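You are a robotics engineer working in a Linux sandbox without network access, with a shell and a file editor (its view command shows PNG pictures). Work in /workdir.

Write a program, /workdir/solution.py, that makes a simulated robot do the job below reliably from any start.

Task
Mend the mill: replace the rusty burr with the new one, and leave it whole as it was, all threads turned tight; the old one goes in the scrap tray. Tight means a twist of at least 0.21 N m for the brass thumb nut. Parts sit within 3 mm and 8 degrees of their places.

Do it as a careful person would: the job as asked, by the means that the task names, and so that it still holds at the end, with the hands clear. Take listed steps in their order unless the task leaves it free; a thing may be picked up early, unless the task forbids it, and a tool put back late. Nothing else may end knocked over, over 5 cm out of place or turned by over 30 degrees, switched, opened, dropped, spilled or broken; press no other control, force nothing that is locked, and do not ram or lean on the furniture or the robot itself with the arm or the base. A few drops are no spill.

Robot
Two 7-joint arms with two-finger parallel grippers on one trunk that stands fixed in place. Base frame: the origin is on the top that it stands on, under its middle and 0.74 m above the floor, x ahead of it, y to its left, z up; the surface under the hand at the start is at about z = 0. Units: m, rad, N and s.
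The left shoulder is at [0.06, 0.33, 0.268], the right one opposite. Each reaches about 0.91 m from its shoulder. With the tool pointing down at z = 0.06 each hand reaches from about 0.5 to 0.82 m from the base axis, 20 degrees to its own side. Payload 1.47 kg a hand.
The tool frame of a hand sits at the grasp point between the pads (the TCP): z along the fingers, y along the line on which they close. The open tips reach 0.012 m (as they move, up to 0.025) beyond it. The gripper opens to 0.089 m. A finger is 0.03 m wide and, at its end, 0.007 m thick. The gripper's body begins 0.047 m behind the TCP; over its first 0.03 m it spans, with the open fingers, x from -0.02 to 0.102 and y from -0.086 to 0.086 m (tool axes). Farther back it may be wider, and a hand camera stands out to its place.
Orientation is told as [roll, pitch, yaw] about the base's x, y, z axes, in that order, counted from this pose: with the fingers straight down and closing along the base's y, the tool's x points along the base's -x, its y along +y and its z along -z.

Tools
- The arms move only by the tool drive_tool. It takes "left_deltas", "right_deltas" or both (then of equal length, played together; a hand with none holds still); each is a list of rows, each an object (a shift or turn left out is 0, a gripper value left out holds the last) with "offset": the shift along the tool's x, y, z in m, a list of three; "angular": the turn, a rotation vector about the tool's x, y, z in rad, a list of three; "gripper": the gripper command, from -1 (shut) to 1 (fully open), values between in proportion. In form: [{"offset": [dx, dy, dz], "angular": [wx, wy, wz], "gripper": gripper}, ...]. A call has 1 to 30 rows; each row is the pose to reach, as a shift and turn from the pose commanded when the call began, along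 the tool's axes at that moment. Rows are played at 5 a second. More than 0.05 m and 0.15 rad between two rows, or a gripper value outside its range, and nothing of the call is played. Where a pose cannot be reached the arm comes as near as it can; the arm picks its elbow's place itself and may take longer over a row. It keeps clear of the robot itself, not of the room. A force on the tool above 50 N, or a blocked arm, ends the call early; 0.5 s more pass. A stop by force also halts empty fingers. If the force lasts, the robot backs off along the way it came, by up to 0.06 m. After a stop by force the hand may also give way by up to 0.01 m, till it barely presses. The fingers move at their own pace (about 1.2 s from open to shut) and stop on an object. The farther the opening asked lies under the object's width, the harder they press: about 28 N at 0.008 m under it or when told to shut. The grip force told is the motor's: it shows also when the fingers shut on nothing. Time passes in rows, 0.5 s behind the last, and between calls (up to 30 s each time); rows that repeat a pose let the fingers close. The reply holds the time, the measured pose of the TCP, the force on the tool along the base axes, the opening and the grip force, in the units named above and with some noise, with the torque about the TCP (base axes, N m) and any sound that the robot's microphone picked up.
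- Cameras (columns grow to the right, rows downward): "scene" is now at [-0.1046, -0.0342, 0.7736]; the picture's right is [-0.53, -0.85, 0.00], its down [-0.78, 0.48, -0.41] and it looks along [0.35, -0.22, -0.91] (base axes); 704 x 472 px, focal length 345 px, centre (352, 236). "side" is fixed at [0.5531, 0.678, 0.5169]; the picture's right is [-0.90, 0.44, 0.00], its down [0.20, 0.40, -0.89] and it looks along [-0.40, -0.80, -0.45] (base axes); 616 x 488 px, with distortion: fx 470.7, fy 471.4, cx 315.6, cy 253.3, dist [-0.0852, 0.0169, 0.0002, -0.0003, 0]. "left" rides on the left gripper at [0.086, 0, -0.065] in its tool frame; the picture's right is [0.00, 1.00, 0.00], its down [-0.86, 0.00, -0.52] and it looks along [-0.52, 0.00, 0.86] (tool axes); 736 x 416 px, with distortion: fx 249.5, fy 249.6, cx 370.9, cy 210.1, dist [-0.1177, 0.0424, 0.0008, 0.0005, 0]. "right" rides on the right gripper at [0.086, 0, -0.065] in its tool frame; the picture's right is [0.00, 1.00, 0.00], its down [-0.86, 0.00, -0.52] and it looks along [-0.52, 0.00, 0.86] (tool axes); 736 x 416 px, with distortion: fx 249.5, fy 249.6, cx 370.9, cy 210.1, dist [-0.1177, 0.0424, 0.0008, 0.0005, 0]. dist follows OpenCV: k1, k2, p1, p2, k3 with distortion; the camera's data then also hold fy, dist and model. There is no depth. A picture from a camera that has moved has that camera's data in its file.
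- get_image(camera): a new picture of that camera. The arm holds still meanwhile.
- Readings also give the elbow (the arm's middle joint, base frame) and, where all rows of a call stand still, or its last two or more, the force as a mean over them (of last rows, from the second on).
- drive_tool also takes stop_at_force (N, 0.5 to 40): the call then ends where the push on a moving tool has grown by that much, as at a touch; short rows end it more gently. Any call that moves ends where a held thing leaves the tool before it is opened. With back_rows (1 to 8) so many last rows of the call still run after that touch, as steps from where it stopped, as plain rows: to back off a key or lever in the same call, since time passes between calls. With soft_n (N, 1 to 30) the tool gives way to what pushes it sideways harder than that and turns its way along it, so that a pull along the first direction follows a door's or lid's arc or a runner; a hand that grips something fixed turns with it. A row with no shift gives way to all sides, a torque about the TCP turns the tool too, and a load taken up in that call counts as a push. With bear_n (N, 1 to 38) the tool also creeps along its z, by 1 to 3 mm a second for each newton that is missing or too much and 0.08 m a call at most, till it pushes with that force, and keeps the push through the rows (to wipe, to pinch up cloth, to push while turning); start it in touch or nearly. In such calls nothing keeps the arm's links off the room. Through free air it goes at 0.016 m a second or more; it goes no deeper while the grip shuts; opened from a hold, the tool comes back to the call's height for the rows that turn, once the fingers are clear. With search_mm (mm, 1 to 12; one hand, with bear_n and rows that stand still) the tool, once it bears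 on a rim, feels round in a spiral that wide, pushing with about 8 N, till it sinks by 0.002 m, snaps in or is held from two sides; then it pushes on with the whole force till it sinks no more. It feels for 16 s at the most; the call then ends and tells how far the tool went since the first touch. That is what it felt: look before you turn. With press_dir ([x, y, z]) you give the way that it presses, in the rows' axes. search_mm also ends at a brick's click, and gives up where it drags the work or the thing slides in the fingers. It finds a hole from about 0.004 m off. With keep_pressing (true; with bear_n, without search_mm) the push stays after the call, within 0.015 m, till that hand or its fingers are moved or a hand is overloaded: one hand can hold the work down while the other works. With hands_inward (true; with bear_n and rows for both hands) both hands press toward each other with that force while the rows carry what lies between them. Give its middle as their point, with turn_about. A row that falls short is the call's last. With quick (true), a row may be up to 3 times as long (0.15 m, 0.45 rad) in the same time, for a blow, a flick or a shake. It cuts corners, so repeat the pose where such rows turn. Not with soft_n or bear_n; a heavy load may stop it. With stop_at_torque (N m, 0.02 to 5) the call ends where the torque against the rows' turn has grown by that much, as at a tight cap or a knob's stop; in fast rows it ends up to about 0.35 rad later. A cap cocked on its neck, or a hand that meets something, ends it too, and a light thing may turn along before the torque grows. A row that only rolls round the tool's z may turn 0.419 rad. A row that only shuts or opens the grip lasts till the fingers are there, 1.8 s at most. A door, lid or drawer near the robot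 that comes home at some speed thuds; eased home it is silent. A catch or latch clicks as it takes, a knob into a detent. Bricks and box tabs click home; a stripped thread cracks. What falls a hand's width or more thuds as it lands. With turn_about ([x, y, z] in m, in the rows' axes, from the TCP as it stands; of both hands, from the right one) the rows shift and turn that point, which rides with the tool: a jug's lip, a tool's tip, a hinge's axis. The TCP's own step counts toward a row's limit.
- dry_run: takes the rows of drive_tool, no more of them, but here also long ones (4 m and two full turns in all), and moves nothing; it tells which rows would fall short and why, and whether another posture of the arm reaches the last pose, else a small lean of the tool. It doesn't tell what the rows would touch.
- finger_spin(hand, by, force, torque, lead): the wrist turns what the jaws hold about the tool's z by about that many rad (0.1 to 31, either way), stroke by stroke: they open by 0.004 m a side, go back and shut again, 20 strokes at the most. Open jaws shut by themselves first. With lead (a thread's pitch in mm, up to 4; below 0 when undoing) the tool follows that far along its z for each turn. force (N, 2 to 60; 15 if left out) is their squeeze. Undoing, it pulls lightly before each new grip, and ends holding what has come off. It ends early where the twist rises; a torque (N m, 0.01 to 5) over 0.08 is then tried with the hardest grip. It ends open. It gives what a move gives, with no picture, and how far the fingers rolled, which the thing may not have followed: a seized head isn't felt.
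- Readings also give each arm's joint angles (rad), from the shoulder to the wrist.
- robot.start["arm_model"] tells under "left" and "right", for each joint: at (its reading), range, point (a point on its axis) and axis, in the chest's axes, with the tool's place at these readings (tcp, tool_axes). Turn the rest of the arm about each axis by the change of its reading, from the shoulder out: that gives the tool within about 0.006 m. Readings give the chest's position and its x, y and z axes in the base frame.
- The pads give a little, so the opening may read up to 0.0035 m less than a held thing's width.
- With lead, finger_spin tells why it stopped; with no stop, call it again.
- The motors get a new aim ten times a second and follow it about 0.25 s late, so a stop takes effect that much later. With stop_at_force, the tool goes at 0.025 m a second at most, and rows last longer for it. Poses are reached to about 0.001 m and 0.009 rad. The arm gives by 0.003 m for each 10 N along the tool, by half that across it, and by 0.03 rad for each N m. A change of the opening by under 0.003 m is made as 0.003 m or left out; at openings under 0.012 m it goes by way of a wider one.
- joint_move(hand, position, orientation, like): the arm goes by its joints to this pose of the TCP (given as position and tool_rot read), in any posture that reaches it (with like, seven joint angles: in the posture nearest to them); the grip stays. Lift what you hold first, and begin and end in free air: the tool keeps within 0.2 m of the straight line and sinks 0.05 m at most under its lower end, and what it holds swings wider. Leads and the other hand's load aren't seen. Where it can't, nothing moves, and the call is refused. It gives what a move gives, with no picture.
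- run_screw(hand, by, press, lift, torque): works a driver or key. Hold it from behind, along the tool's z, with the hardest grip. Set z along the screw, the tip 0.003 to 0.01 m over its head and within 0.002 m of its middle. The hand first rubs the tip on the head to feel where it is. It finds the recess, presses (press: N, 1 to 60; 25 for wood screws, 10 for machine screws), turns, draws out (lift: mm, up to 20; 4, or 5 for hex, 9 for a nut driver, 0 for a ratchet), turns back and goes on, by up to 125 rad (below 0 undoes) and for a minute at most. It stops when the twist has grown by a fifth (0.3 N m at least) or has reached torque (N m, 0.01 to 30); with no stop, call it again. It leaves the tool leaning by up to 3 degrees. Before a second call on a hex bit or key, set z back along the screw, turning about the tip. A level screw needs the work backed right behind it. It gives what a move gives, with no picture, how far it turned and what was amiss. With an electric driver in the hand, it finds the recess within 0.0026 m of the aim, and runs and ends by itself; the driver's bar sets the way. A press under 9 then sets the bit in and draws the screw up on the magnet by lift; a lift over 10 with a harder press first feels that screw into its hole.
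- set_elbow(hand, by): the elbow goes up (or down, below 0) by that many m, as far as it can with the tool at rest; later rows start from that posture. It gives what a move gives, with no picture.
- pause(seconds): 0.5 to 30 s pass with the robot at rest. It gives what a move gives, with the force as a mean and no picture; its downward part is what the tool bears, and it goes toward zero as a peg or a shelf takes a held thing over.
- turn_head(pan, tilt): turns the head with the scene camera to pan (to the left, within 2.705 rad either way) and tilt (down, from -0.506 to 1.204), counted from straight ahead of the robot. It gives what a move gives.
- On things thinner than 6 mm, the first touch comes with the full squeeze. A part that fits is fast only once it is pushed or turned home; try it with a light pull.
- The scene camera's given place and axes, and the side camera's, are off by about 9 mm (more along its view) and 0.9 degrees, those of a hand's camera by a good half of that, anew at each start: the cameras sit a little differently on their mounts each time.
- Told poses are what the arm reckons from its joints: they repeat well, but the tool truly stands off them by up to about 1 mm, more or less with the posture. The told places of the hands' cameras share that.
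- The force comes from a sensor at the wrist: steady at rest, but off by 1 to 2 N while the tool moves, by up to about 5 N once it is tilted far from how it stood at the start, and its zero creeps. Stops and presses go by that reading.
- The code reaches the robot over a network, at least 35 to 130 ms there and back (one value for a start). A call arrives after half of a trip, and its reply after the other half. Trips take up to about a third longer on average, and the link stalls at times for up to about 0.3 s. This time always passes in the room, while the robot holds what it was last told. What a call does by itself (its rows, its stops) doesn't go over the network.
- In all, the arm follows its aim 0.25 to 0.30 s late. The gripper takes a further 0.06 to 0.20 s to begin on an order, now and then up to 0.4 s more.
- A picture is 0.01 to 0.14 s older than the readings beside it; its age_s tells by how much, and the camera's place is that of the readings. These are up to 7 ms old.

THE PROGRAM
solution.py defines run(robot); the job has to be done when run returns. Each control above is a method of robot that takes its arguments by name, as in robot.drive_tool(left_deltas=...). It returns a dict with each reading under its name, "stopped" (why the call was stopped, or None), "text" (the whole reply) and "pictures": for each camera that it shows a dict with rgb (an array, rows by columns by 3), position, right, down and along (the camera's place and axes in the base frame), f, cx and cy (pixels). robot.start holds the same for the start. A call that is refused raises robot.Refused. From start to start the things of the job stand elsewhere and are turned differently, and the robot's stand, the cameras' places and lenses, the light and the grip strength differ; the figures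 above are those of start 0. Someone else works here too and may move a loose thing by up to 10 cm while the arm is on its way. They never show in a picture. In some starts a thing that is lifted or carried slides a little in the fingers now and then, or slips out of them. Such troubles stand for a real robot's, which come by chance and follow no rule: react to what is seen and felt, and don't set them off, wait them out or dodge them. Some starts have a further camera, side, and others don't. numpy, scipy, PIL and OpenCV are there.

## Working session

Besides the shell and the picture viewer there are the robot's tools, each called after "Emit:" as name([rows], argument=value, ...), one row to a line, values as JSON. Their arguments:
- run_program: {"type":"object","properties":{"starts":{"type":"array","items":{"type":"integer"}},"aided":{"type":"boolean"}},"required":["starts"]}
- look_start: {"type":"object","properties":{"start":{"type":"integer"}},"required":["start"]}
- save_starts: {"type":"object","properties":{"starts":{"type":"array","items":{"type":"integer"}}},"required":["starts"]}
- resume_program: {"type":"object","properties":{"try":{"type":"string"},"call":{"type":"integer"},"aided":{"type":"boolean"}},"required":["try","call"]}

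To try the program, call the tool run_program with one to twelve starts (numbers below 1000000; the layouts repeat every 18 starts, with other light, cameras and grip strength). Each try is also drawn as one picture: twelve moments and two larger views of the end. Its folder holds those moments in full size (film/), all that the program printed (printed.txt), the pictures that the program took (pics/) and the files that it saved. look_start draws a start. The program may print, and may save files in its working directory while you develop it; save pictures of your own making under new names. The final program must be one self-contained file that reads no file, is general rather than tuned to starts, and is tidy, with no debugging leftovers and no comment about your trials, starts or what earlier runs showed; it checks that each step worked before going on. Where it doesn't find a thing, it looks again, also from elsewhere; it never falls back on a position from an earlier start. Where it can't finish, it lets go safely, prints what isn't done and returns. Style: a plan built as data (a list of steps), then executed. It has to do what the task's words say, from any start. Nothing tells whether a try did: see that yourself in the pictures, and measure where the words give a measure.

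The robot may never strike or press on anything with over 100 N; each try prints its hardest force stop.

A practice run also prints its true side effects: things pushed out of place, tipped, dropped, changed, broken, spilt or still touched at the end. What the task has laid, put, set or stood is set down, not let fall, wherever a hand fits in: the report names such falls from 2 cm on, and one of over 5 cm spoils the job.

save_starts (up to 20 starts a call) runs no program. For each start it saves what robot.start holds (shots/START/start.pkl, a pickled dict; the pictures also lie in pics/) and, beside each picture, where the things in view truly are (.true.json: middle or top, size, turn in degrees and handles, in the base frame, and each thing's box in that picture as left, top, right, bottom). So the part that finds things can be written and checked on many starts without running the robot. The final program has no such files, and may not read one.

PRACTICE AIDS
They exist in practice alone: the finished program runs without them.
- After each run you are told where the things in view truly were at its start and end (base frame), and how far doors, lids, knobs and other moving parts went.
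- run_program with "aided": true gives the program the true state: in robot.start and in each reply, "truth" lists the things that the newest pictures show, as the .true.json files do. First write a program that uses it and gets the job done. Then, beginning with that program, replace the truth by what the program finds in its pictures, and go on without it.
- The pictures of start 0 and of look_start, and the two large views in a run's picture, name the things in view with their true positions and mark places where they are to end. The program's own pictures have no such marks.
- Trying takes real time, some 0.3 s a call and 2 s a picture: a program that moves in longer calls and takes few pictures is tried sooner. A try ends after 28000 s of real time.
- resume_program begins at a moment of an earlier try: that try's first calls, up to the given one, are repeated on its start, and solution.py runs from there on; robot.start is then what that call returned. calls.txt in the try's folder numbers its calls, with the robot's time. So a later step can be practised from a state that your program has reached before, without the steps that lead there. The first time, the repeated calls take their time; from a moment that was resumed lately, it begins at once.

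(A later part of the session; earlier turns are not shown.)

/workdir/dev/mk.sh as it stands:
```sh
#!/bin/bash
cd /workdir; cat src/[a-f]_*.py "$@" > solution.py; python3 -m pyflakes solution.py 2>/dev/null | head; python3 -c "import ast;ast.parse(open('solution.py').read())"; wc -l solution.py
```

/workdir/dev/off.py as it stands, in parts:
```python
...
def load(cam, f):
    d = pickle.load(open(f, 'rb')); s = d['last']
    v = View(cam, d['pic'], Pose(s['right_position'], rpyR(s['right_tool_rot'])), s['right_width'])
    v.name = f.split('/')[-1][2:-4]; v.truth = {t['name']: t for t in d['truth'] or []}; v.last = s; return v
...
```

```bash
cd /workdir; python3 - <<'EOF'
import json
c=json.load(open('dev/cases.json')); json.dump(c,open('dev/cases_019.json','w'))
json.dump({k:c[k] for k in ('208','215')},open('dev/cases.json','w'))
EOF
dev/mk.sh dev/hooks.py dev/inject.py
```

```text
1695 solution.py
```

Emit:
run_program(starts=[208,215,221,222,223,224,225,226,227,228,229,230], aided=true)

```text
start 208: the program ran to its end; ended at 1213 s after 393 calls; force stops 0; side effects: none; picture: runs/026_start208/film.png
truly, at the start (base frame, m): coffee mill middle [0.22, -0.151, 0.083], turned -85.0 degrees; new burr middle [0.297, -0.397, 0.029], turned -163.0 degrees; mill crank middle [0.224, -0.19, 0.161], turned -85.0 degrees; brass thumb nut middle [0.22, -0.151, 0.162], turned -85.0 degrees; rusty burr middle [0.22, -0.151, 0.123], turned -85.0 degrees; scrap top [0.396, -0.268, 0.004], turned 124.0 degrees; leaflet middle [0.618, 0.123, 0.133], turned -110.0 degrees; scrap tray middle [0.396, -0.268, 0.013], turned 124.0 degrees
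truly, at the end (base frame, m): coffee mill middle [0.22, -0.152, 0.083], turned -85.0 degrees; new burr middle [0.297, -0.397, 0.029], turned -163.0 degrees; mill crank middle [0.232, -0.138, 0.129], turned -120.0 degrees; brass thumb nut middle [0.269, 0.12, 0.009], turned 88.0 degrees; rusty burr middle [0.22, -0.151, 0.123], turned -86.0 degrees; scrap top [0.396, -0.268, 0.004], turned 124.0 degrees; scrap tray middle [0.396, -0.268, 0.013], turned 124.0 degrees
[219] setback: (injected) the part slipped in the fingers
[492] setback: the fingers did not get hold of the crank
[582] setback: the fingers did not get hold of the crank
[672] setback: the fingers did not get hold of the crank
[761] setback: the fingers did not get hold of the crank
[850] setback: the fingers did not get hold of the crank
[939] setback: the fingers did not get hold of the crank
[1027] setback: the fingers did not get hold of the crank
[1116] setback: the fingers did not get hold of the crank
[1204] setback: the fingers did not get hold of the crank
[1212] Not done: lift the crank off and lay it aside; put the rusty burr in the scrap tray; put t
t=1212 pics=97 cpu=1014 mem=301

start 215: the program ran to its end; ended at 804 s after 410 calls; force stops 0; side effects: none; picture: runs/026_start215/film.png
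truly, at the start (base frame, m): coffee mill middle [0.22, 0.079, 0.083], turned -45.0 degrees; new burr middle [0.413, 0.054, 0.029], turned -11.0 degrees; mill crank middle [0.248, 0.052, 0.161], turned -45.0 degrees; brass thumb nut middle [0.22, 0.079, 0.162], turned -45.0 degrees; rusty burr middle [0.22, 0.079, 0.123], turned -45.0 degrees; scrap top [0.34, -0.14, 0.004], turned -90.0 degrees; leaflet middle [0.507, 0.467, 0.133], turned -107.0 degrees; scrap tray middle [0.34, -0.14, 0.013], turned -90.0 degrees
truly, at the end (base frame, m): coffee mill middle [0.219, 0.079, 0.083], turned -44.0 degrees; new burr middle [0.219, 0.079, 0.123], turned 16.0 degrees; mill crank middle [0.247, 0.053, 0.161], turned -42.0 degrees; brass thumb nut middle [0.219, 0.079, 0.163], turned -97.0 degrees; rusty burr middle [0.341, -0.14, 0.033], turned -72.0 degrees; scrap top [0.34, -0.14, 0.004], turned -90.0 degrees; leaflet middle [0.507, 0.467, 0.133], turned -107.0 degrees; scrap tray middle [0.34, -0.14, 0.013], turned -90.0 degrees
[266] setback: the part slipped in the fingers
[349] setback: (injected) the part slipped in the fingers
[442] setback: the part slipped in the fingers
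[496] setback: the fingers did not get hold of the crank
[546] setback: the fingers did not get hold of the crank
[804] The mill is mended.
t=804 pics=79 cpu=117 mem=295

start 221: the program ran to its end; ended at 470 s after 231 calls; force stops 0; side effects: none; picture: runs/026_start221/film.png
truly, at the start (base frame, m): coffee mill middle [0.313, -0.21, 0.083], turned -142.0 degrees; new burr middle [0.257, -0.413, 0.029], turned 84.0 degrees; mill crank middle [0.283, -0.234, 0.161], turned -142.0 degrees; brass thumb nut middle [0.313, -0.21, 0.162], turned -142.0 degrees; rusty burr middle [0.313, -0.21, 0.123], turned -142.0 degrees; scrap top [0.29, -0.54, 0.004], turned -90.0 degrees; scrap tray middle [0.29, -0.54, 0.013], turned -90.0 degrees; leaflet middle [0.583, -0.025, 0.133], turned -83.0 degrees
truly, at the end (base frame, m): coffee mill middle [0.313, -0.21, 0.083], turned -142.0 degrees; new burr middle [0.314, -0.21, 0.123], turned 98.0 degrees; mill crank middle [0.284, -0.234, 0.161], turned -140.0 degrees; brass thumb nut middle [0.313, -0.21, 0.162], turned 159.0 degrees; rusty burr middle [0.291, -0.54, 0.033], turned 161.0 degrees; scrap top [0.29, -0.54, 0.004], turned -90.0 degrees; leaflet middle [0.583, -0.025, 0.133], turned -83.0 degrees
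[470] The mill is mended.
t=470 pics=34 cpu=30 mem=299

start 222: the program ran to its end; ended at 509 s after 238 calls; force stops 0; side effects: none; picture: runs/026_start222/film.png
truly, at the start (base frame, m): coffee mill middle [0.32, -0.196, 0.083], turned -103.0 degrees; new burr middle [0.4, -0.402, 0.029], turned -144.0 degrees; mill crank middle [0.311, -0.234, 0.161], turned -103.0 degrees; brass thumb nut middle [0.32, -0.196, 0.162], turned -103.0 degrees; rusty burr middle [0.32, -0.196, 0.123], turned -103.0 degrees; scrap top [0.263, -0.446, 0.004], turned 125.0 degrees; leaflet middle [0.598, 0.012, 0.133], turned -85.0 degrees; scrap tray middle [0.263, -0.446, 0.013], turned 125.0 degrees
truly, at the end (base frame, m): coffee mill middle [0.32, -0.196, 0.083], turned -102.0 degrees; new burr middle [0.32, -0.196, 0.123], turned -102.0 degrees; mill crank middle [0.311, -0.233, 0.161], turned -103.0 degrees; brass thumb nut middle [0.32, -0.196, 0.162], turned -162.0 degrees; rusty burr middle [0.264, -0.449, 0.033], turned -166.0 degrees; scrap top [0.263, -0.446, 0.004], turned 125.0 degrees
[509] The mill is mended.
t=509 pics=34 cpu=30 mem=298

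start 223: the program ran to its end; ended at 486 s after 233 calls; force stops 0; side effects: none; picture: runs/026_start223/film.png
truly, at the start (base frame, m): coffee mill middle [0.309, -0.104, 0.083], turned -75.0 degrees; new burr middle [0.368, -0.341, 0.029], turned 75.0 degrees; mill crank middle [0.318, -0.141, 0.161], turned -75.0 degrees; brass thumb nut middle [0.309, -0.104, 0.162], turned -75.0 degrees; rusty burr middle [0.309, -0.104, 0.123], turned -75.0 degrees; scrap top [0.34, -0.49, 0.004], turned -90.0 degrees; scrap tray middle [0.34, -0.49, 0.013], turned -90.0 degrees; leaflet middle [0.588, 0.157, 0.133], turned -104.0 degrees
truly, at the end (base frame, m): coffee mill middle [0.308, -0.103, 0.083], turned -75.0 degrees; new burr middle [0.308, -0.103, 0.123], turned 106.0 degrees; mill crank middle [0.317, -0.14, 0.161], turned -76.0 degrees; brass thumb nut middle [0.308, -0.103, 0.162], turned -140.0 degrees; rusty burr middle [0.342, -0.49, 0.033], turned -143.0 degrees; scrap top [0.34, -0.49, 0.004], turned -90.0 degrees
[486] The mill is mended.
t=486 pics=34 cpu=32 mem=299

start 224: the program ran to its end; ended at 724 s after 699 calls; force stops 0; side effects: none; picture: runs/026_start224/film.png
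truly, at the start (base frame, m): coffee mill middle [0.118, -0.13, 0.083], turned -100.0 degrees; new burr middle [0.25, -0.256, 0.029], turned 115.0 degrees; mill crank middle [0.111, -0.168, 0.161], turned -100.0 degrees; brass thumb nut middle [0.118, -0.13, 0.162], turned -100.0 degrees; rusty burr middle [0.118, -0.13, 0.123], turned -100.0 degrees; scrap top [0.24, -0.39, 0.004], turned -90.0 degrees; scrap tray middle [0.24, -0.39, 0.013], turned -90.0 degrees
truly, at the end (base frame, m): coffee mill middle [0.118, -0.13, 0.083], turned -100.0 degrees; new burr middle [0.118, -0.13, 0.123], turned 143.0 degrees; mill crank middle [0.112, -0.17, 0.158], turned -97.0 degrees; brass thumb nut middle [0.061, 0.004, 0.015], turned -3.0 degrees; rusty burr middle [0.241, -0.392, 0.033], turned 178.0 degrees; scrap top [0.24, -0.39, 0.004], turned -90.0 degrees
[171] setback: the part slipped in the fingers
[378] setback: the part slipped in the fingers
[507] setback: the thumb nut is not to be seen
[630] setback: the thumb nut is not to be seen
[682] setback: the arm cannot get there
[689] setback: the arm cannot get there
[696] setback: the arm cannot get there
[702] setback: the arm cannot get there
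[709] setback: the arm cannot get there
[716] setback: the arm cannot get there
[722] setback: the arm cannot get there
[724] Not done: start the thumb nut on its thread; screw the thumb nut tight; check that the mil
t=724 pics=99 cpu=135 mem=326

start 225: the program ran to its end; ended at 542 s after 267 calls; force stops 0; side effects: none; picture: runs/026_start225/film.png
truly, at the start (base frame, m): coffee mill middle [0.219, -0.236, 0.083], turned -61.0 degrees; new burr middle [0.184, -0.436, 0.029], turned 61.0 degrees; mill crank middle [0.238, -0.27, 0.161], turned -61.0 degrees; brass thumb nut middle [0.219, -0.236, 0.162], turned -61.0 degrees; rusty burr middle [0.219, -0.236, 0.123], turned -61.0 degrees; scrap top [0.33, -0.442, 0.004], turned 84.0 degrees; leaflet middle [0.487, 0.097, 0.133], turned -78.0 degrees; scrap tray middle [0.33, -0.442, 0.013], turned 84.0 degrees
truly, at the end (base frame, m): coffee mill middle [0.219, -0.236, 0.083], turned -60.0 degrees; new burr middle [0.219, -0.236, 0.123], turned 121.0 degrees; mill crank middle [0.238, -0.27, 0.161], turned -61.0 degrees; brass thumb nut middle [0.219, -0.236, 0.162], turned -55.0 degrees; rusty burr middle [0.336, -0.441, 0.033], turned -112.0 degrees; scrap top [0.33, -0.442, 0.004], turned 84.0 degrees; scrap tray middle [0.33, -0.442, 0.013], turned 84.0 degrees
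[280] setback: the part slipped in the fingers
[542] The mill is mended.
t=542 pics=43 cpu=39 mem=294

start 226: the program ran to its end; ended at 486 s after 231 calls; force stops 0; side effects: none; picture: runs/026_start226/film.png
truly, at the start (base frame, m): coffee mill middle [0.22, -0.151, 0.083], turned -85.0 degrees; new burr middle [0.297, -0.397, 0.029], turned -163.0 degrees; mill crank middle [0.224, -0.19, 0.161], turned -85.0 degrees; brass thumb nut middle [0.22, -0.151, 0.162], turned -85.0 degrees; rusty burr middle [0.22, -0.151, 0.123], turned -85.0 degrees; scrap top [0.396, -0.268, 0.004], turned 124.0 degrees; leaflet middle [0.618, 0.124, 0.133], turned -110.0 degrees; scrap tray middle [0.396, -0.268, 0.013], turned 124.0 degrees
truly, at the end (base frame, m): coffee mill middle [0.219, -0.151, 0.083], turned -84.0 degrees; new burr middle [0.22, -0.151, 0.123], turned -84.0 degrees; mill crank middle [0.223, -0.189, 0.161], turned -86.0 degrees; brass thumb nut middle [0.219, -0.151, 0.162], turned -154.0 degrees; rusty burr middle [0.398, -0.268, 0.033], turned -124.0 degrees; scrap top [0.396, -0.268, 0.004], turned 124.0 degrees; scrap tray middle [0.396, -0.268, 0.013], turned 124.0 degrees
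[486] The mill is mended.
t=486 pics=34 cpu=32 mem=307

start 227: the program ran to its end; ended at 490 s after 246 calls; force stops 0; side effects: none; picture: runs/026_start227/film.png
truly, at the start (base frame, m): coffee mill middle [0.217, 0.079, 0.083], turned -68.0 degrees; new burr middle [0.141, -0.188, 0.029], turned -163.0 degrees; mill crank middle [0.232, 0.043, 0.161], turned -68.0 degrees; brass thumb nut middle [0.217, 0.079, 0.162], turned -68.0 degrees; rusty burr middle [0.217, 0.079, 0.123], turned -68.0 degrees; scrap top [0.352, -0.096, 0.004], turned 99.0 degrees; leaflet middle [0.565, 0.382, 0.133], turned -104.0 degrees; scrap tray middle [0.352, -0.096, 0.013], turned 99.0 degrees
truly, at the end (base frame, m): coffee mill middle [0.217, 0.079, 0.083], turned -68.0 degrees; new burr middle [0.217, 0.08, 0.123], turned -127.0 degrees; mill crank middle [0.231, 0.044, 0.161], turned -69.0 degrees; brass thumb nut middle [0.217, 0.079, 0.162], turned -73.0 degrees; rusty burr middle [0.352, -0.095, 0.033], turned -96.0 degrees; scrap top [0.352, -0.096, 0.004], turned 99.0 degrees; scrap tray middle [0.352, -0.096, 0.013], turned 99.0 degrees
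[490] The mill is mended.
t=490 pics=38 cpu=33 mem=303

start 228: the program ran to its end; ended at 631 s after 308 calls; force stops 0; side effects: none; picture: runs/026_start228/film.png
truly, at the start (base frame, m): coffee mill middle [0.251, 0.067, 0.083], turned -48.0 degrees; new burr middle [0.387, 0.093, 0.029], turned -99.0 degrees; mill crank middle [0.277, 0.038, 0.161], turned -48.0 degrees; brass thumb nut middle [0.251, 0.067, 0.162], turned -48.0 degrees; rusty burr middle [0.251, 0.067, 0.123], turned -48.0 degrees; scrap top [0.34, -0.14, 0.004], turned -90.0 degrees; scrap tray middle [0.34, -0.14, 0.013], turned -90.0 degrees
truly, at the end (base frame, m): coffee mill middle [0.251, 0.067, 0.083], turned -48.0 degrees; new burr middle [0.251, 0.067, 0.123], turned 132.0 degrees; mill crank middle [0.276, 0.038, 0.161], turned -50.0 degrees; brass thumb nut middle [0.251, 0.067, 0.162], turned -106.0 degrees; rusty burr middle [0.342, -0.141, 0.033], turned -79.0 degrees; scrap top [0.34, -0.14, 0.004], turned -90.0 degrees; leaflet middle [0.493, 0.463, 0.133], turned -97.0 degrees; scrap tray middle [0.34, -0.14, 0.013], turned -90.0 degrees
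[275] setback: the part slipped in the fingers
[631] The mill is mended.
t=631 pics=53 cpu=60 mem=299

start 229: the program ran to its end; ended at 924 s after 442 calls; force stops 0; side effects: none; picture: runs/026_start229/film.png
truly, at the start (base frame, m): coffee mill middle [0.214, -0.029, 0.083], turned -98.0 degrees; new burr middle [0.171, -0.249, 0.029], turned -81.0 degrees; mill crank middle [0.208, -0.067, 0.161], turned -98.0 degrees; brass thumb nut middle [0.214, -0.029, 0.162], turned -98.0 degrees; rusty burr middle [0.214, -0.029, 0.123], turned -98.0 degrees; scrap top [0.24, -0.49, 0.004], turned -90.0 degrees; leaflet middle [0.479, 0.213, 0.133], turned -90.0 degrees; scrap tray middle [0.24, -0.49, 0.013], turned -90.0 degrees
truly, at the end (base frame, m): coffee mill middle [0.214, -0.029, 0.083], turned -98.0 degrees; new burr middle [0.214, -0.029, 0.123], turned 142.0 degrees; mill crank middle [0.21, -0.067, 0.161], turned -97.0 degrees; brass thumb nut middle [0.214, -0.029, 0.162], turned -164.0 degrees; rusty burr middle [0.241, -0.489, 0.033], turned 161.0 degrees; scrap top [0.24, -0.49, 0.004], turned -90.0 degrees
[289] setback: the part slipped in the fingers
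[376] setback: the part slipped in the fingers
[418] setback: the part slipped in the fingers
[505] setback: the part slipped in the fingers
[562] setback: the part slipped in the fingers
[684] setback: the crank is not where it was
[924] The mill is mended.
t=924 pics=87 cpu=153 mem=302

start 230: the program ran to its end; ended at 697 s after 354 calls; force stops 0; side effects: none; picture: runs/026_start230/film.png
truly, at the start (base frame, m): coffee mill middle [0.213, -0.078, 0.083], turned -72.0 degrees; new burr middle [0.086, -0.193, 0.029], turned 90.0 degrees; mill crank middle [0.225, -0.115, 0.161], turned -72.0 degrees; brass thumb nut middle [0.213, -0.078, 0.162], turned -72.0 degrees; rusty burr middle [0.213, -0.078, 0.123], turned -72.0 degrees; scrap top [0.262, -0.276, 0.004], turned 92.0 degrees; leaflet middle [0.487, 0.189, 0.133], turned -102.0 degrees; scrap tray middle [0.262, -0.276, 0.013], turned 92.0 degrees
truly, at the end (base frame, m): coffee mill middle [0.213, -0.078, 0.083], turned -72.0 degrees; new burr middle [0.213, -0.078, 0.123], turned -10.0 degrees; mill crank middle [0.227, -0.114, 0.161], turned -69.0 degrees; brass thumb nut middle [0.213, -0.078, 0.163], turned 71.0 degrees; rusty burr middle [0.264, -0.277, 0.033], turned -121.0 degrees; scrap top [0.262, -0.276, 0.004], turned 92.0 degrees; scrap tray middle [0.262, -0.276, 0.013], turned 92.0 degrees
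[39] setback: the mill is not seen clearly
[232] setback: the part slipped in the fingers
[274] setback: the part slipped in the fingers
[403] setback: the fingers did not get hold of the new burr
[697] The mill is mended.
t=697 pics=65 cpu=82 mem=367
```

```bash
cd /workdir; grep -vE 'pic [0-9]+|views_from' runs/026_start224/log.txt | awk '/== lay_aside thumb/{f=1} f' | cut -c1-200 | sed -n '1,22p;56,112p'; echo ...; awk '/== start_nut/{f=1} f' runs/026_start224/log.txt | grep -v 'pic ' | cut -c1-220 | head -130
```

```text
[40] == lay_aside thumb nut
[59]   #23 set_jaws/1 p(117.6,-128.9,205.4) tw-2.00 ln(0.00,-0.00) F(0.2,0.0,0.0) Tz0.0 w46.8 q3=0.8 
[64]   #24 go/18 p(117.5,-129.1,301.0) tw0.11 ln(0.00,-0.00) F(0.0,0.1,-0.4) Tz0.0 w46.8 q3=0.4 
[64]     track mill (117,-129,0) y-100 t0 err(-1.0,0.5,0.0,0.2,0.0) credit 0.68 0.2s
[64]     track thumb nut (117,-130,153) y-107 t0 err(-0.9,0.1,-0.1,0.0,0.0) credit 0.71 0.0s
[68]   #26 touch/16 p(117.4,-129.3,221.3) tw0.10 ln(0.00,-0.00) F(0.0,0.0,0.2) Tz0.0 w46.8 q3=0.5 
[68]     track mill (117,-130,0) y-100 t0 err(-0.8,0.0,0.0,0.1,0.0) credit 0.74 0.2s
[68]     track thumb nut (117,-130,154) y-106 t0 err(-0.8,0.2,1.0,0.0,0.0) credit 0.76 0.0s
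[70]   #28 touch/9 p(117.3,-129.6,181.3) tw0.10 ln(0.00,-0.00) F(0.2,0.1,0.0) Tz0.0 w46.8 q3=0.6 
[72]   #29 set_jaws/1 p(117.6,-129.6,181.3) tw0.11 ln(0.00,-0.00) F(-0.1,0.3,0.1) Tz0.01 w30.1 q3=0.6 
[74]   #30 is_caught/5 p(117.6,-129.7,181.3) tw0.11 ln(0.00,-0.00) F(-0.2,2.7,-6.4) Tz0.08 w30.1 q3=0.6 
[75]   #31 set_jaws/1 p(117.5,-129.6,181.3) tw0.11 ln(0.00,-0.00) F(0.3,0.2,0.0) Tz0.0 w40.0 q3=0.6 
[77]   #32 roll/8 p(117.0,-129.4,183.2) tw-2.71 ln(-0.00,-0.00) F(0.2,0.2,0.0) Tz0.0 w40.0 q3=0.8 
[78]   #33 line/1 p(117.5,-130.1,181.0) tw-2.70 ln(-0.01,0.00) F(-0.1,0.0,0.2) Tz0.0 w40.0 q3=0.8 
[80]   #34 set_jaws/1 p(117.3,-130.2,181.0) tw-2.70 ln(-0.00,0.00) F(-1.2,0.0,0.3) Tz-0.04 w29.1 q3=0.8 
[82]   #35 roll/10 p(117.5,-130.1,180.8) tw-2.51 ln(0.00,0.00) F(0.0,0.1,0.1) Tz-0.06 w29.1 q3=0.8 
[86]   #36 roll/13 p(117.1,-130.2,181.5) tw2.70 ln(-0.00,0.01) F(-5.0,-2.7,3.1) Tz-0.03 w29.1 q3=0.1 
[87]   #37 is_caught/5 p(117.1,-130.3,181.5) tw2.70 ln(-0.00,0.01) F(-3.3,3.4,-5.5) Tz-0.03 w29.1 q3=0.1 
[89]   #38 set_jaws/1 p(117.0,-130.3,181.5) tw2.71 ln(0.00,0.01) F(0.2,0.2,0.2) Tz0.01 w40.3 q3=0.1 
[93]   #39 roll/14 p(117.8,-129.7,184.8) tw-2.71 ln(-0.01,0.00) F(0.1,0.3,0.1) Tz0.0 w40.3 q3=0.8 
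[94]   #40 line/1 p(117.8,-129.7,182.1) tw-2.72 ln(0.00,-0.00) F(-0.1,0.0,0.3) Tz0.0 w40.3 q3=0.8 
[95]   #41 set_jaws/1 p(117.3,-129.8,182.0) tw-2.72 ln(0.00,-0.00) F(0.0,0.0,0.5) Tz0.01 w29.5 q3=0.8 
[167]     track thumb nut (117,-130,190) y-106 t0 err(-0.8,0.0,0.4,0.0,0.5) credit 0.85 0.1s
[167]     track thumb nut (117,-130,190) y-107 t0 err(-0.5,0.3,0.1,0.0,0.0) credit 0.84 0.0s
[171]   #77 go/23 p(171.9,-108.3,213.9) tw1.88 ln(0.00,0.00) F(0.0,0.3,-0.1) Tz-0.01 w0.0 q3=0.2 S 9: the held thing left the tool; the commanded pose is now
[171] !! setback: the part slipped in the fingers
[171]   #78 set_jaws/1 p(172.0,-108.4,213.9) tw1.88 ln(0.00,0.00) F(0.0,0.1,0.1) Tz0.0 w0.0 q3=0.2 
[173]   #79 set_jaws/1 p(172.0,-108.4,213.9) tw1.88 ln(0.00,-0.00) F(0.1,0.1,0.1) Tz0.0 w49.9 q3=0.2 
[180]     recognise thumb nut (119,-99,125) y-12 t98 err(0.1,-0.3,0.4,0.0,-0.6) credit 0.44 7.2s
[195]     recognise thumb nut (119,-99,125) y-6 t98 err(-0.2,-0.5,0.3,0.0,-0.6) credit 0.47 8.1s
[204]   #99 set_jaws/1 p(123.3,-88.3,242.9) tw0.80 ln(0.00,-0.00) F(0.3,0.2,0.0) Tz0.0 w49.9 q3=0.4 
[206]   #100 go/7 p(117.0,-130.2,286.5) tw0.10 ln(0.00,-0.00) F(0.3,0.3,-0.1) Tz0.01 w49.9 q3=0.4 
[206]     track mill (117,-130,0) y-100 t0 err(-1.1,0.2,0.0,0.4,0.0) credit 0.70 0.1s
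[206]     track crank (117,-130,142) y-99 t6 err(-0.6,1.0,0.6,-0.3,0.4) credit 0.70 0.1s
[211]   #102 touch/16 p(117.3,-129.5,206.5) tw0.11 ln(0.00,-0.00) F(0.3,0.3,0.1) Tz0.0 w49.9 q3=0.5 
[211]     track mill (117,-130,0) y-100 t0 err(-0.9,0.1,0.0,0.3,0.0) credit 0.72 0.2s
[211]     track crank (117,-130,141) y-99 t6 err(-0.6,1.0,0.1,-0.3,0.1) credit 0.60 0.1s
[214]   #104 touch/9 p(117.3,-129.5,166.4) tw0.11 ln(0.00,-0.00) F(0.3,0.2,0.0) Tz0.0 w49.9 q3=0.6 
[215]   #105 set_jaws/1 p(117.4,-129.6,166.4) tw0.11 ln(0.00,-0.00) F(0.6,0.2,0.1) Tz0.0 w33.2 q3=0.6 
[217]   #106 touch/8 p(117.0,-129.7,201.9) tw0.11 ln(0.00,-0.00) F(0.3,0.3,-1.3) Tz0.0 w33.2 q3=0.5 
[217]     track crank (117,-131,176) y-99 t6 err(-0.7,-0.1,-1.1,-0.2,-0.4) credit 0.47 0.2s
[221]   #109 go/11 p(307.5,-85.0,50.8) tw1.36 ln(-0.09,0.03) F(0.6,0.3,-1.1) Tz-0.01 w33.2 q3=0.5 
[224]   #110 touch/14 p(307.4,-84.6,25.9) tw1.36 ln(-0.09,0.03) F(0.3,-0.1,0.4) Tz0.0 w33.2 q3=0.4 S 11: the force on the tool changed by as much as was asked;
[225]   #111 set_jaws/1 p(307.4,-84.5,25.8) tw1.36 ln(-0.09,0.03) F(0.5,0.2,-0.1) Tz0.0 w50.8 q3=0.4 
[227]   #112 release/6 p(303.2,-78.1,145.6) tw1.34 ln(-0.09,0.02) F(0.4,0.3,-0.2) Tz-0.01 w50.8 q3=0.4 
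[227]     track crank (308,-86,0) y-57 t0 err(-1.3,0.8,0.1,-0.1,0.0) credit 0.78 0.2s
[230]   #115 set_jaws/1 p(303.3,-78.2,145.1) tw1.34 ln(-0.09,0.02) F(0.3,0.3,-0.3) Tz-0.01 w47.7 q3=0.4 
[236]   #116 go/25 p(153.6,-102.5,235.8) tw-1.90 ln(-0.01,-0.11) F(0.4,0.2,0.0) Tz0.01 w47.7 q3=0.7 
[238]   #117 go/8 p(114.9,-125.9,260.9) tw-2.99 ln(0.03,-0.15) F(0.4,0.4,0.0) Tz0.0 w47.7 q3=0.6 
[238]     track thumb nut (118,-98,125) y-6 t98 err(-0.5,0.3,1.3,0.0,-0.6) credit 0.44 0.1s
[242]   #119 touch/17 p(116.4,-113.3,181.9) tw-2.98 ln(0.02,-0.15) F(0.5,0.2,-0.2) Tz0.0 w47.7 q3=0.8 
[242]     track thumb nut (121,-100,125) y-17 t98 err(0.6,-1.3,1.3,0.0,-0.6) credit 0.39 0.1s
[246]   #121 touch/9 p(117.3,-114.5,143.6) tw3.12 ln(-0.01,-0.15) F(0.3,-0.6,0.7) Tz0.02 w47.7 q3=0.7 S 9: the force on the tool changed by as much as was asked; 
[247]   #122 set_jaws/1 p(117.7,-114.3,143.9) tw3.13 ln(-0.00,-0.15) F(4.6,-1.7,1.6) Tz0.07 w31.3 q3=0.7 
[250]   #123 touch/11 p(119.1,-94.5,194.4) tw3.11 ln(-0.00,-0.15) F(0.4,0.3,-0.9) Tz0.01 w29.5 q3=0.6 
[250]     track thumb nut (124,-80,173) y-18 t99 err(0.2,0.1,-0.4,0.0,-0.3) credit 0.69 0.1s
[250]     track thumb nut (124,-80,173) y-18 t98 err(0.3,0.3,-0.5,0.0,-0.6) credit 0.70 0.0s
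[257]   #126 go/24 p(261.8,58.3,104.1) tw-0.13 ln(0.00,-0.01) F(0.3,0.3,-0.9) Tz-0.01 w29.5 q3=0.5 
[258]   #127 go/2 p(272.9,63.3,64.4) tw0.01 ln(0.01,0.00) F(0.2,0.1,-0.8) Tz0.0 w29.5 q3=0.5 
[261]   #128 touch/14 p(272.1,63.8,38.1) tw0.01 ln(0.01,0.00) F(0.5,0.6,0.1) Tz0.0 w29.5 q3=0.5 S 11: the force on the tool changed by as much as was asked;
[262]   #129 set_jaws/1 p(272.1,63.8,38.0) tw0.01 ln(0.01,0.00) F(0.5,0.4,0.0) Tz0.0 w47.7 q3=0.5 
[265]   #130 release/6 p(272.8,63.9,158.2) tw0.01 ln(0.01,0.00) F(0.3,0.0,-0.4) Tz0.0 w47.7 q3=0.5 
[265]     track thumb nut (266,54,15) y151 t90 err(-0.3,-0.3,0.1,0.0,-0.2) credit 0.67 0.1s
[265] == lay_aside crank
[265] == scrap rusty burr
[266]   #133 set_jaws/1 p(272.8,63.9,158.0) tw0.01 ln(0.00,0.00) F(0.3,0.2,-0.4) Tz-0.01 w40.3 q3=0.5 
[269]   #134 go/9 p(116.9,-129.2,269.3) tw-0.16 ln(-0.00,-0.00) F(0.1,0.4,-0.4) Tz0.0 w40.3 q3=0.3 
[269]     track mill (117,-130,0) y-100 t0 err(-0.6,0.0,0.0,0.3,0.0) credit 0.73 0.2s
[269]     track rusty burr (117,-129,96) y-101 t0 err(0.1,0.6,1.5,-0.1,0.0) credit 0.47 0.1s
[273]   #136 touch/16 p(117.4,-128.9,190.4) tw-0.16 ln(-0.00,0.00) F(0.5,0.1,-0.1) Tz-0.01 w40.3 q3=0.4 
[273]     track mill (117,-130,0) y-100 t0 err(-0.7,0.0,0.0,0.3,0.0) credit 0.72 0.1s
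[273]     track rusty burr (117,-129,95) y-98 t0 err(-0.0,0.9,0.9,2.6,0.0) credit 0.30 0.1s
[276]   #138 touch/9 p(117.2,-128.8,149.9) tw-0.16 ln(-0.00,0.00) F(0.3,-0.1,-0.1) Tz-0.01 w40.3 q3=0.5 
[277]   #139 set_jaws/1 p(117.2,-128.8,149.9) tw-0.16 ln(-0.00,0.00) F(0.4,-0.4,0.4) Tz0.0 w23.2 q3=0.5 
[281]   #140 touch/17 p(117.0,-129.5,231.2) tw-0.16 ln(-0.00,0.00) F(0.5,0.4,-2.2) Tz-0.01 w23.2 q3=0.4 
[285]   #141 go/16 p(239.7,-389.6,120.7) tw-0.00 ln(-0.00,-0.01) F(0.6,0.3,-1.9) Tz0.0 w23.2 q3=-0.1 
[285]     track scrap tray (240,-391,0) y90 t0 err(-0.2,-1.1,-0.5,-0.2,0.0) credit 0.51 0.2s
[285]     track rusty burr (238,-389,64) y177 t0 err(-0.7,0.9,-1.2,0.9,-0.8) credit 0.46 0.2s
[285]     track rusty burr (238,-389,64) y177 t1 err(-0.8,1.0,-1.4,0.9,-0.5) credit 0.45 0.1s
...
[364] == start_nut
[366]   #190 set_jaws/1 p(118.0,-131.4,285.7) tw0.13 ln(0.01,-0.00) F(0.6,0.2,-0.3) Tz0.0 w47.7 q3=-0.0 
[368]   #191 go/10 p(291.4,101.5,143.9) tw-0.02 ln(0.01,0.45) F(0.8,0.1,0.6) Tz-0.01 w47.7 q3=-0.1 
[368]     track thumb nut (265,55,15) y150 t90 err(-0.4,0.0,0.1,0.0,-0.2) credit 0.77 0.1s
[372]   #193 touch/16 p(275.4,71.1,71.5) tw-0.04 ln(0.02,0.45) F(0.5,0.1,0.2) Tz-0.01 w47.7 q3=-0.1 
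[372]     track thumb nut (265,55,15) y151 t90 err(-0.4,-0.1,0.1,0.0,-0.2) credit 0.75 0.1s
[375]   #195 touch/9 p(274.6,71.1,31.7) tw-0.02 ln(0.01,0.45) F(0.8,0.0,0.2) Tz-0.04 w47.7 q3=-0.1 
[376]   #196 set_jaws/1 p(274.8,71.3,31.8) tw-0.02 ln(0.01,0.45) F(0.4,-0.2,-0.1) Tz-0.03 w29.1 q3=-0.1 
[378]   #197 touch/6 p(274.8,71.1,61.9) tw-0.02 ln(0.01,0.45) F(0.6,0.0,-0.1) Tz-0.03 w0.0 q3=-0.1 S 6: the held thing left the tool; the commanded pose is now
[378] !! setback: the part slipped in the fingers
[379]   #198 set_jaws/1 p(274.8,71.1,61.6) tw-0.02 ln(0.01,0.45) F(0.6,0.0,0.0) Tz-0.03 w0.0 q3=-0.1 
[380]   #199 set_jaws/1 p(274.8,71.0,61.5) tw-0.02 ln(0.01,0.45) F(0.7,0.1,-0.1) Tz-0.03 w49.9 q3=-0.1 
[385]   #201 views_from/17 p(275.0,70.9,219.5) tw-1.60 ln(-0.00,-0.00) F(0.5,0.0,-0.1) Tz0.01 w49.9 q3=-0.2 
[388]   #204 views_from/13 p(275.0,71.3,219.9) tw0.00 ln(-0.00,-0.00) F(0.3,0.1,0.3) Tz-0.01 w49.9 q3=-0.2 
[391]   #207 views_from/13 p(274.5,71.0,219.8) tw1.60 ln(-0.00,-0.00) F(0.4,0.2,-0.2) Tz0.0 w49.9 q3=-0.2 
[391]     recognise thumb nut (59,10,13) y-1 t91 err(-2.3,-2.0,-2.3,0.0,0.6) credit 0.52 2.0s
[398]   #210 views_from/8 p(58.5,-0.4,312.4) tw1.60 ln(-0.00,-0.00) F(0.3,0.1,-0.3) Tz0.0 w49.9 q3=0.1 
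[402]   #213 views_from/13 p(58.5,0.1,312.4) tw-0.00 ln(0.00,0.00) F(0.2,0.0,-0.1) Tz-0.01 w49.9 q3=0.3 
[405]   #216 views_from/13 p(58.4,-0.2,312.7) tw-1.60 ln(0.00,0.00) F(0.3,0.0,-0.1) Tz0.0 w49.9 q3=0.6 
[405]     recognise thumb nut (53,-1,15) y-62 t100 err(-1.3,0.4,-1.2,0.0,10.2) credit 0.08 2.1s
[409]   #219 views_from/5 p(128.6,-90.2,299.7) tw-0.80 ln(-0.00,-0.00) F(0.2,0.3,0.1) Tz0.0 w49.9 q3=0.3 
[411]   #222 views_from/7 p(128.2,-90.0,299.3) tw-0.00 ln(0.00,-0.00) F(0.5,0.1,0.0) Tz-0.01 w49.9 q3=0.1 
[413]   #225 views_from/7 p(128.2,-90.0,300.2) tw0.80 ln(0.00,-0.00) F(0.5,0.2,0.0) Tz-0.01 w49.9 q3=-0.0 
[413]     recognise thumb nut (61,12,15) y-6 t92 err(-0.9,-0.5,-0.4,0.0,2.4) credit 0.35 1.9s
[420]   #228 views_from/10 p(59.8,1.6,312.3) tw1.60 ln(-0.00,0.00) F(0.6,-0.3,0.2) Tz0.01 w49.9 q3=-0.1 
[423]   #231 views_from/13 p(59.8,1.7,312.0) tw0.00 ln(0.00,0.00) F(0.4,0.3,0.1) Tz0.0 w49.9 q3=0.1 
[427]   #234 views_from/13 p(60.1,1.8,312.4) tw-1.60 ln(-0.00,-0.00) F(0.7,0.2,0.2) Tz0.0 w49.9 q3=0.4 
[427]     recognise thumb nut (55,-3,20) y-173 t128 err(0.2,-7.1,0.0,0.0,38.2) credit 0.10 2.2s
[432]   #236 go/14 p(60.6,1.5,379.5) tw0.01 ln(-0.01,-0.00) F(0.5,0.1,-0.2) Tz-0.01 w49.9 q3=0.1 
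[434]   #237 straighten/0 p(59.8,1.5,379.7) tw0.00 ln(-0.00,0.00) F(0.6,0.2,0.0) Tz0.0 w49.9 q3=0.1 
[437]   #239 views_from/12 p(400.4,-250.3,379.9) tw-0.20 ln(0.00,-0.00) F(0.3,0.2,0.1) Tz-0.01 w49.9 q3=-0.5 
[439]   #242 views_from/7 p(359.7,-500.7,379.5) tw0.00 ln(0.00,0.00) F(0.4,0.0,-0.4) Tz-0.01 w49.9 q3=-0.7 
[443]   #245 views_from/18 p(360.3,50.3,379.9) tw-0.60 ln(-0.01,-0.00) F(0.4,0.0,0.1) Tz-0.01 w49.9 q3=-0.2 
[443]     recognise thumb nut (63,12,15) y-4 t92 err(1.6,-0.6,-0.2,0.0,1.9) credit 0.67 1.8s
[451]   #248 views_from/11 p(62.4,2.1,312.9) tw-1.60 ln(-0.00,0.00) F(0.3,0.2,0.3) Tz-0.01 w49.9 q3=0.1 
[454]   #251 views_from/13 p(62.3,2.3,312.8) tw0.00 ln(0.00,-0.00) F(0.5,0.4,0.1) Tz0.0 w49.9 q3=-0.2 
[458]   #254 views_from/13 p(62.8,1.9,312.5) tw1.61 ln(0.00,0.00) F(0.5,-0.1,0.2) Tz0.0 w49.9 q3=-0.4 
[458]     recognise thumb nut (70,3,22) y-74 t113 err(2.2,-5.8,3.2,0.0,23.5) credit 0.12 2.3s
[464]   #256 go/14 p(62.5,2.5,379.7) tw-0.01 ln(-0.00,-0.00) F(0.4,0.3,0.2) Tz-0.01 w49.9 q3=-0.1 
[465]   #257 straighten/0 p(63.1,2.0,379.6) tw-0.00 ln(-0.00,-0.00) F(0.5,0.4,0.4) Tz0.0 w49.9 q3=0.0 
[470]   #259 views_from/21 p(300.6,120.3,380.2) tw-2.20 ln(0.00,0.00) F(-0.1,0.4,0.1) Tz-0.01 w49.9 q3=0.0 
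[473]   #262 views_from/12 p(500.1,-250.1,379.7) tw-2.20 ln(0.00,0.00) F(0.2,0.4,-0.2) Tz0.0 w49.9 q3=-0.3 
[478]   #265 views_from/22 p(505.5,-353.6,379.9) tw0.83 ln(0.00,-0.00) F(0.4,0.4,0.2) Tz-0.01 w49.9 q3=-0.7 
[480]   #266 views_from/10 p(499.9,-400.1,379.7) tw2.20 ln(0.00,0.00) F(0.1,0.2,0.3) Tz-0.01 w49.9 q3=-0.8 
[483]   #269 views_from/9 p(299.6,-649.7,380.1) tw2.20 ln(0.00,-0.00) F(0.7,0.1,0.3) Tz-0.01 w49.9 q3=-0.9 
[487]   #272 views_from/18 p(250.4,-600.0,379.7) tw-0.00 ln(-0.00,-0.00) F(0.4,0.2,-0.1) Tz0.0 w49.9 q3=-0.4 
[487]     recognise thumb nut (59,-6,14) y-18 t92 err(0.5,-1.8,-0.9,0.0,1.7) credit 0.49 2.3s
[500]   #275 views_from/23 p(61.5,3.9,313.2) tw-1.60 ln(-0.01,0.00) F(0.3,0.2,0.1) Tz-0.01 w49.9 q3=0.7 
[504]   #278 views_from/13 p(63.1,3.7,312.5) tw0.01 ln(-0.00,-0.00) F(0.2,0.1,0.1) Tz-0.01 w49.9 q3=0.5 
[507]   #281 views_from/13 p(61.8,3.8,312.2) tw1.60 ln(-0.00,-0.00) F(0.2,-0.1,0.0) Tz0.0 w49.9 q3=0.2 
[507]     recognise thumb nut (57,-3,22) y-38 t95 err(0.6,0.2,6.5,0.0,4.9) credit 0.05 1.8s
[507] !! setback: the thumb nut is not to be seen
[510]   #283 set_jaws/1 p(61.8,3.6,312.4) tw1.60 ln(-0.00,-0.00) F(0.4,0.1,-0.1) Tz-0.01 w67.9 q3=0.2 
[512]   #285 views_from/8 p(274.8,71.3,219.6) tw1.60 ln(-0.00,0.00) F(0.3,0.1,-0.3) Tz0.0 w67.9 q3=0.1 
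[516]   #288 views_from/13 p(274.9,70.9,220.4) tw-0.00 ln(0.00,0.00) F(0.0,0.1,0.0) Tz0.0 w67.9 q3=0.1 
[519]   #291 views_from/13 p(275.3,70.9,220.0) tw-1.60 ln(0.00,0.00) F(0.3,0.3,0.0) Tz-0.01 w67.9 q3=0.2 
[519]     recognise thumb nut (62,11,16) y-1 t89 err(0.4,-1.5,0.7,0.0,-0.9) credit 0.62 1.3s
[525]   #294 views_from/8 p(61.3,0.9,253.5) tw-1.60 ln(-0.00,-0.00) F(0.6,0.3,-0.1) Tz0.0 w67.9 q3=0.3 
[529]   #297 views_from/15 p(61.1,0.9,308.4) tw0.00 ln(0.00,0.00) F(0.2,0.3,-0.1) Tz-0.01 w67.9 q3=0.0 
[532]   #300 views_from/13 p(61.3,1.2,308.6) tw1.61 ln(0.00,0.00) F(0.1,0.4,0.1) Tz-0.01 w67.9 q3=-0.3 
[532]     recognise thumb nut (62,12,13) y-9 t92 err(-0.7,-0.0,-2.5,0.0,2.3) credit 0.12 2.2s
[537]   #303 views_from/10 p(129.0,-89.5,299.9) tw0.81 ln(0.00,-0.00) F(0.0,0.4,-0.2) Tz0.0 w67.9 q3=-0.1 
[540]   #306 views_from/7 p(129.0,-89.7,299.8) tw0.00 ln(-0.00,-0.00) F(0.2,0.3,-0.1) Tz0.0 w67.9 q3=-0.0 
[542]   #309 views_from/7 p(128.7,-89.2,299.6) tw-0.80 ln(-0.00,0.00) F(0.2,0.1,-0.1) Tz0.0 w67.9 q3=0.2 
[542]     recognise thumb nut (61,12,15) y-7 t92 err(-0.5,-0.3,-0.6,0.0,2.1) credit 0.34 2.0s
[548]   #312 views_from/7 p(60.6,2.8,253.6) tw-1.60 ln(-0.00,0.00) F(0.2,0.3,-0.2) Tz0.0 w67.9 q3=0.5 
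[552]   #315 views_from/15 p(60.1,2.2,308.5) tw0.00 ln(0.00,-0.00) F(0.5,0.3,0.1) Tz0.0 w67.9 q3=0.2 
[552]   #317 dry right hand would fall short: row 14, 15 (row 14: the arm would meet the robot's body; short by 0.015 m and 0.035 rad; no clear posture reaches the last pose from here; it
[552]     recognise thumb nut (61,12,17) y-2 t90 err(-0.3,-1.0,1.8,0.0,0.0) credit 0.28 1.4s
[555]   #318 go/3 p(60.5,2.0,380.0) tw-0.00 ln(0.00,-0.00) F(0.4,0.1,-0.4) Tz-0.01 w67.9 q3=0.2 
[556]   #319 straighten/0 p(60.2,2.0,379.9) tw-0.00 ln(0.00,-0.00) F(0.3,0.4,0.1) Tz-0.02 w67.9 q3=0.0 
[559]   #321 views_from/12 p(400.2,-250.5,379.7) tw-0.20 ln(0.00,-0.00) F(0.3,0.2,0.1) Tz-0.01 w67.9 q3=-0.5 
[561]   #324 views_from/7 p(359.9,-500.4,379.7) tw0.00 ln(0.00,-0.00) F(0.3,0.1,-0.1) Tz-0.01 w67.9 q3=-0.7 
[565]   #327 views_from/18 p(359.6,50.0,379.7) tw-0.60 ln(-0.00,0.00) F(0.0,-0.1,-0.4) Tz-0.01 w67.9 q3=-0.2 
[565]     recognise thumb nut (59,-6,18) y3 t116 err(-2.5,-2.1,-0.5,0.0,25.6) credit 0.45 1.4s
[573]   #330 views_from/11 p(58.4,3.1,253.9) tw-1.60 ln(-0.00,-0.00) F(0.1,-0.2,0.0) Tz0.0 w67.9 q3=0.1 
[576]   #333 views_from/15 p(58.7,3.2,309.3) tw0.00 ln(-0.00,-0.00) F(0.1,-0.1,-0.1) Tz-0.01 w67.9 q3=-0.2 
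[580]   #336 views_from/13 p(58.4,3.1,308.5) tw1.60 ln(0.00,-0.00) F(0.2,0.0,-0.1) Tz0.0 w67.9 q3=-0.4 
[580]     recognise thumb nut (58,8,19) y36 t118 err(-1.5,-3.2,0.2,0.0,27.7) credit 0.11 2.4s
[586]   #338 go/14 p(59.1,3.3,380.0) tw-0.00 ln(-0.00,-0.00) F(0.1,0.0,-0.1) Tz0.0 w67.9 q3=-0.2 
[587]   #339 straighten/0 p(58.3,3.4,379.7) tw-0.00 ln(-0.00,-0.00) F(-0.1,0.0,0.1) Tz-0.01 w67.9 q3=0.0 
[592]   #341 views_from/21 p(300.3,119.8,380.5) tw-2.20 ln(0.00,0.00) F(-0.1,-0.4,0.2) Tz0.0 w67.9 q3=0.0 
[595]   #344 views_from/12 p(500.0,-250.5,380.0) tw-2.20 ln(0.00,-0.00) F(0.1,0.0,0.1) Tz-0.01 w67.9 q3=-0.3 
[600]   #347 views_from/22 p(505.5,-353.7,379.0) tw0.82 ln(0.00,-0.00) F(0.1,0.1,-0.1) Tz-0.01 w67.9 q3=-0.5 
[603]   #348 views_from/10 p(500.6,-399.8,379.4) tw2.20 ln(0.00,0.00) F(0.3,0.1,0.1) Tz0.0 w67.9 q3=-0.7 
[606]   #351 views_from/9 p(299.7,-649.5,379.6) tw2.20 ln(0.00,-0.00) F(-0.1,0.2,0.1) Tz-0.01 w67.9 q3=-0.9 
[610]   #354 views_from/18 p(249.9,-600.2,380.4) tw-0.00 ln(-0.00,-0.00) F(0.2,0.1,-0.4) Tz0.0 w67.9 q3=-0.4 
[610]     recognise thumb nut (60,-8,18) y7 t108 err(-1.4,-4.0,0.3,0.0,18.0) credit 0.56 2.4s
[623]   #357 views_from/23 p(59.2,1.5,253.4) tw-1.60 ln(-0.00,0.00) F(0.5,0.0,-0.4) Tz0.0 w67.9 q3=0.8 
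[626]   #360 views_from/15 p(59.6,0.8,308.7) tw-0.00 ln(0.00,-0.00) F(0.2,-0.1,-0.1) Tz-0.01 w67.9 q3=0.5 
[630]   #363 views_from/13 p(60.0,1.2,308.5) tw1.60 ln(0.00,-0.00) F(0.0,0.1,-0.2) Tz-0.01 w67.9 q3=0.2 
[630]     recognise thumb nut (62,12,20) y-4 t92 err(0.2,-0.5,4.5,0.0,2.3) credit 0.10 2.5s
[630] !! setback: the thumb nut is not to be seen
[634]   #365 set_jaws/1 p(59.9,1.3,308.5) tw1.60 ln(0.00,-0.00) F(0.1,0.2,-0.1) Tz-0.01 w85.9 q3=0.2 
[636]   #367 views_from/8 p(275.1,71.3,219.7) tw1.60 ln(-0.00,-0.00) F(0.1,0.1,0.2) Tz-0.01 w85.9 q3=0.1 
[640]   #370 views_from/13 p(274.8,71.0,219.8) tw0.00 ln(0.00,0.00) F(0.1,-0.2,-0.1) Tz-0.01 w85.9 q3=0.1 
[643]   #373 views_from/13 p(274.6,71.2,219.7) tw-1.60 ln(-0.00,0.00) F(0.3,0.1,0.2) Tz-0.01 w85.9 q3=0.2 
[643]     recognise thumb nut (57,-8,12) y-8 t84 err(-2.3,-3.7,-1.9,0.0,-6.3) credit 0.50 1.2s
[649]   #376 views_from/8 p(58.6,1.7,247.9) tw-1.60 ln(0.00,0.00) F(0.2,0.2,-0.2) Tz-0.01 w85.9 q3=0.3 
[652]   #379 views_from/15 p(59.0,1.8,303.1) tw-0.00 ln(0.00,-0.00) F(0.2,0.2,-0.1) Tz0.0 w85.9 q3=0.0 
[652]   #381 dry right hand would fall short: row 13, 14, 15 (row 13: the arm would meet the robot's body; short by 0.02 m and 0.052 rad; no clear posture reaches the last pose from here;
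[652]     recognise thumb nut (62,12,16) y-6 t89 err(0.3,-0.4,1.5,0.0,-0.5) credit 0.25 1.4s
[657]   #383 views_from/10 p(128.2,-89.6,299.9) tw-0.81 ln(-0.00,0.00) F(0.1,0.3,-0.1) Tz-0.01 w85.9 q3=0.1 
[659]   #386 views_from/7 p(128.4,-89.7,299.6) tw0.00 ln(0.00,0.00) F(0.2,-0.1,0.2) Tz-0.01 w85.9 q3=-0.1 
[661]   #389 views_from/7 p(128.3,-89.7,299.7) tw0.80 ln(0.00,0.00) F(-0.1,-0.2,-0.4) Tz-0.02 w85.9 q3=-0.3 
[661]     recognise thumb nut (61,12,15) y-6 t93 err(-0.4,-0.3,-0.9,0.0,2.9) credit 0.37 2.0s
[661]   #391 dry right hand would fall short: row 9, 10 (row 9: the arm would meet the robot's body; short by 0.006 m and 0.052 rad; no clear posture reaches the last pose from here; it d
[667]   #393 views_from/6 p(60.1,2.3,303.2) tw0.00 ln(0.00,0.00) F(-0.1,-0.6,0.0) Tz-0.01 w85.9 q3=-0.1 
[671]   #396 views_from/15 p(60.3,2.6,243.0) tw-1.60 ln(0.00,0.00) F(0.1,0.1,0.2) Tz-0.01 w85.9 q3=0.2 
[671]     recognise thumb nut (62,12,15) y-6 t90 err(0.6,-0.2,-0.4,0.0,-0.2) credit 0.31 1.5s
[671]   #398 dry right hand would fall short: row 8, 9 (row 8: the arm would meet the robot's body; short by 0.033 m and 0.0 rad; no clear posture reaches the last pose from here)
[671]   #399 dry right hand would fall short: row 6, 7, 8, 9 (row 6: the arm would meet the robot's body; short by 0.011 m and 0.0 rad; no clear posture reaches the last pose from here)
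[671]   #400 dry right hand would fall short: row 8, 9 (row 8: the arm would meet the robot's body; short by 0.031 m and 0.0 rad; no clear posture reaches the last pose from here)
[671]   #401 dry right hand would fall short: row 8, 9 (row 8: the arm would meet the robot's body; short by 0.079 m and 0.0 rad; no clear posture reaches the last pose from here)
[671]   #402 dry right hand would fall short: row 8, 9 (row 8: the arm would meet the robot's body; short by 0.028 m and 0.0 rad; no clear posture reaches the last pose from here)
[671]   #403 dry right hand would fall short: row 6, 7, 8, 9 (row 6: the arm would meet the robot's body; short by 0.05 m and 0.0 rad; no clear posture reaches the last pose from here)
[671]   #404 dry right hand would fall short: row 9, 10 (row 9: the arm would meet the robot's body; short by 0.065 m and 0.0 rad; no clear posture reaches the last pose from here)
[671]   #405 dry right hand would fall short: row 8, 9 (row 8: the arm would meet the robot's body; short by 0.025 m and 0.0 rad; no clear posture reaches the last pose from here)
[671]   #406 dry right hand would fall short: row 8, 9 (row 8: the arm would meet the robot's body; short by 0.034 m and 0.0 rad; no clear posture reaches the last pose from here)
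[671]   #407 dry right hand would fall short: row 17, 18 (row 17: the arm would meet the robot's body; short by 0.046 m and 0.0 rad; no clear posture reaches the last pose from here)
[671]   #408 dry right hand would fall short: row 8, 9 (row 8: the arm would meet the robot's body; short by 0.025 m and 0.0 rad; no clear posture reaches the last pose from here)
[671]   #409 dry right hand would fall short: row 8, 9 (row 8: the arm would meet the robot's body; short by 0.07 m and 0.0 rad; no clear posture reaches the last pose from here)
[671]   #410 dry right hand would fall short: row 8, 9 (row 8: the arm would meet the robot's body; short by 0.028 m and 0.0 rad; no clear posture reaches the last pose from here)
[671]   #411 dry right hand would fall short: row 9, 10 (row 9: the arm would meet the robot's body; short by 0.023 m and 0.0 rad; no clear posture reaches the last pose from here)
[671]   #412 dry right hand would fall short: row 9, 10 (row 9: the arm would meet the robot's body; short by 0.057 m and 0.0 rad; no clear posture reaches the last pose from here)
[671]   #413 dry right hand would fall short: row 17, 18 (row 17: the arm would meet the robot's body; short by 0.058 m and 0.0 rad; no clear posture reaches the last pose from here)
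[671]   #414 dry right hand would fall short: row 5, 6, 7, 8, 9, 10 (row 5: the arm would meet the robot's body; short by 0.004 m and 0.14 rad; no clear posture reaches the last pose from
[671]   #415 dry right hand would fall short: row 9, 10, 11, 12, 13, 14, 15, 16, 17 (row 9: the arm would meet the robot's body; short by 0.023 m and 0.105 rad; no clear posture reaches t
[671]   #416 dry right hand would fall short: row 17, 18, 19 (row 17: the arm would meet the other arm; short by 0.03 m and 0.0 rad; no clear posture reaches the last pose from here)
[671]   #417 dry right hand would fall short: row 8, 9, 10 (row 8: the arm would meet the robot's body; short by 0.049 m and 0.0 rad; no clear posture reaches the last pose from here)
```

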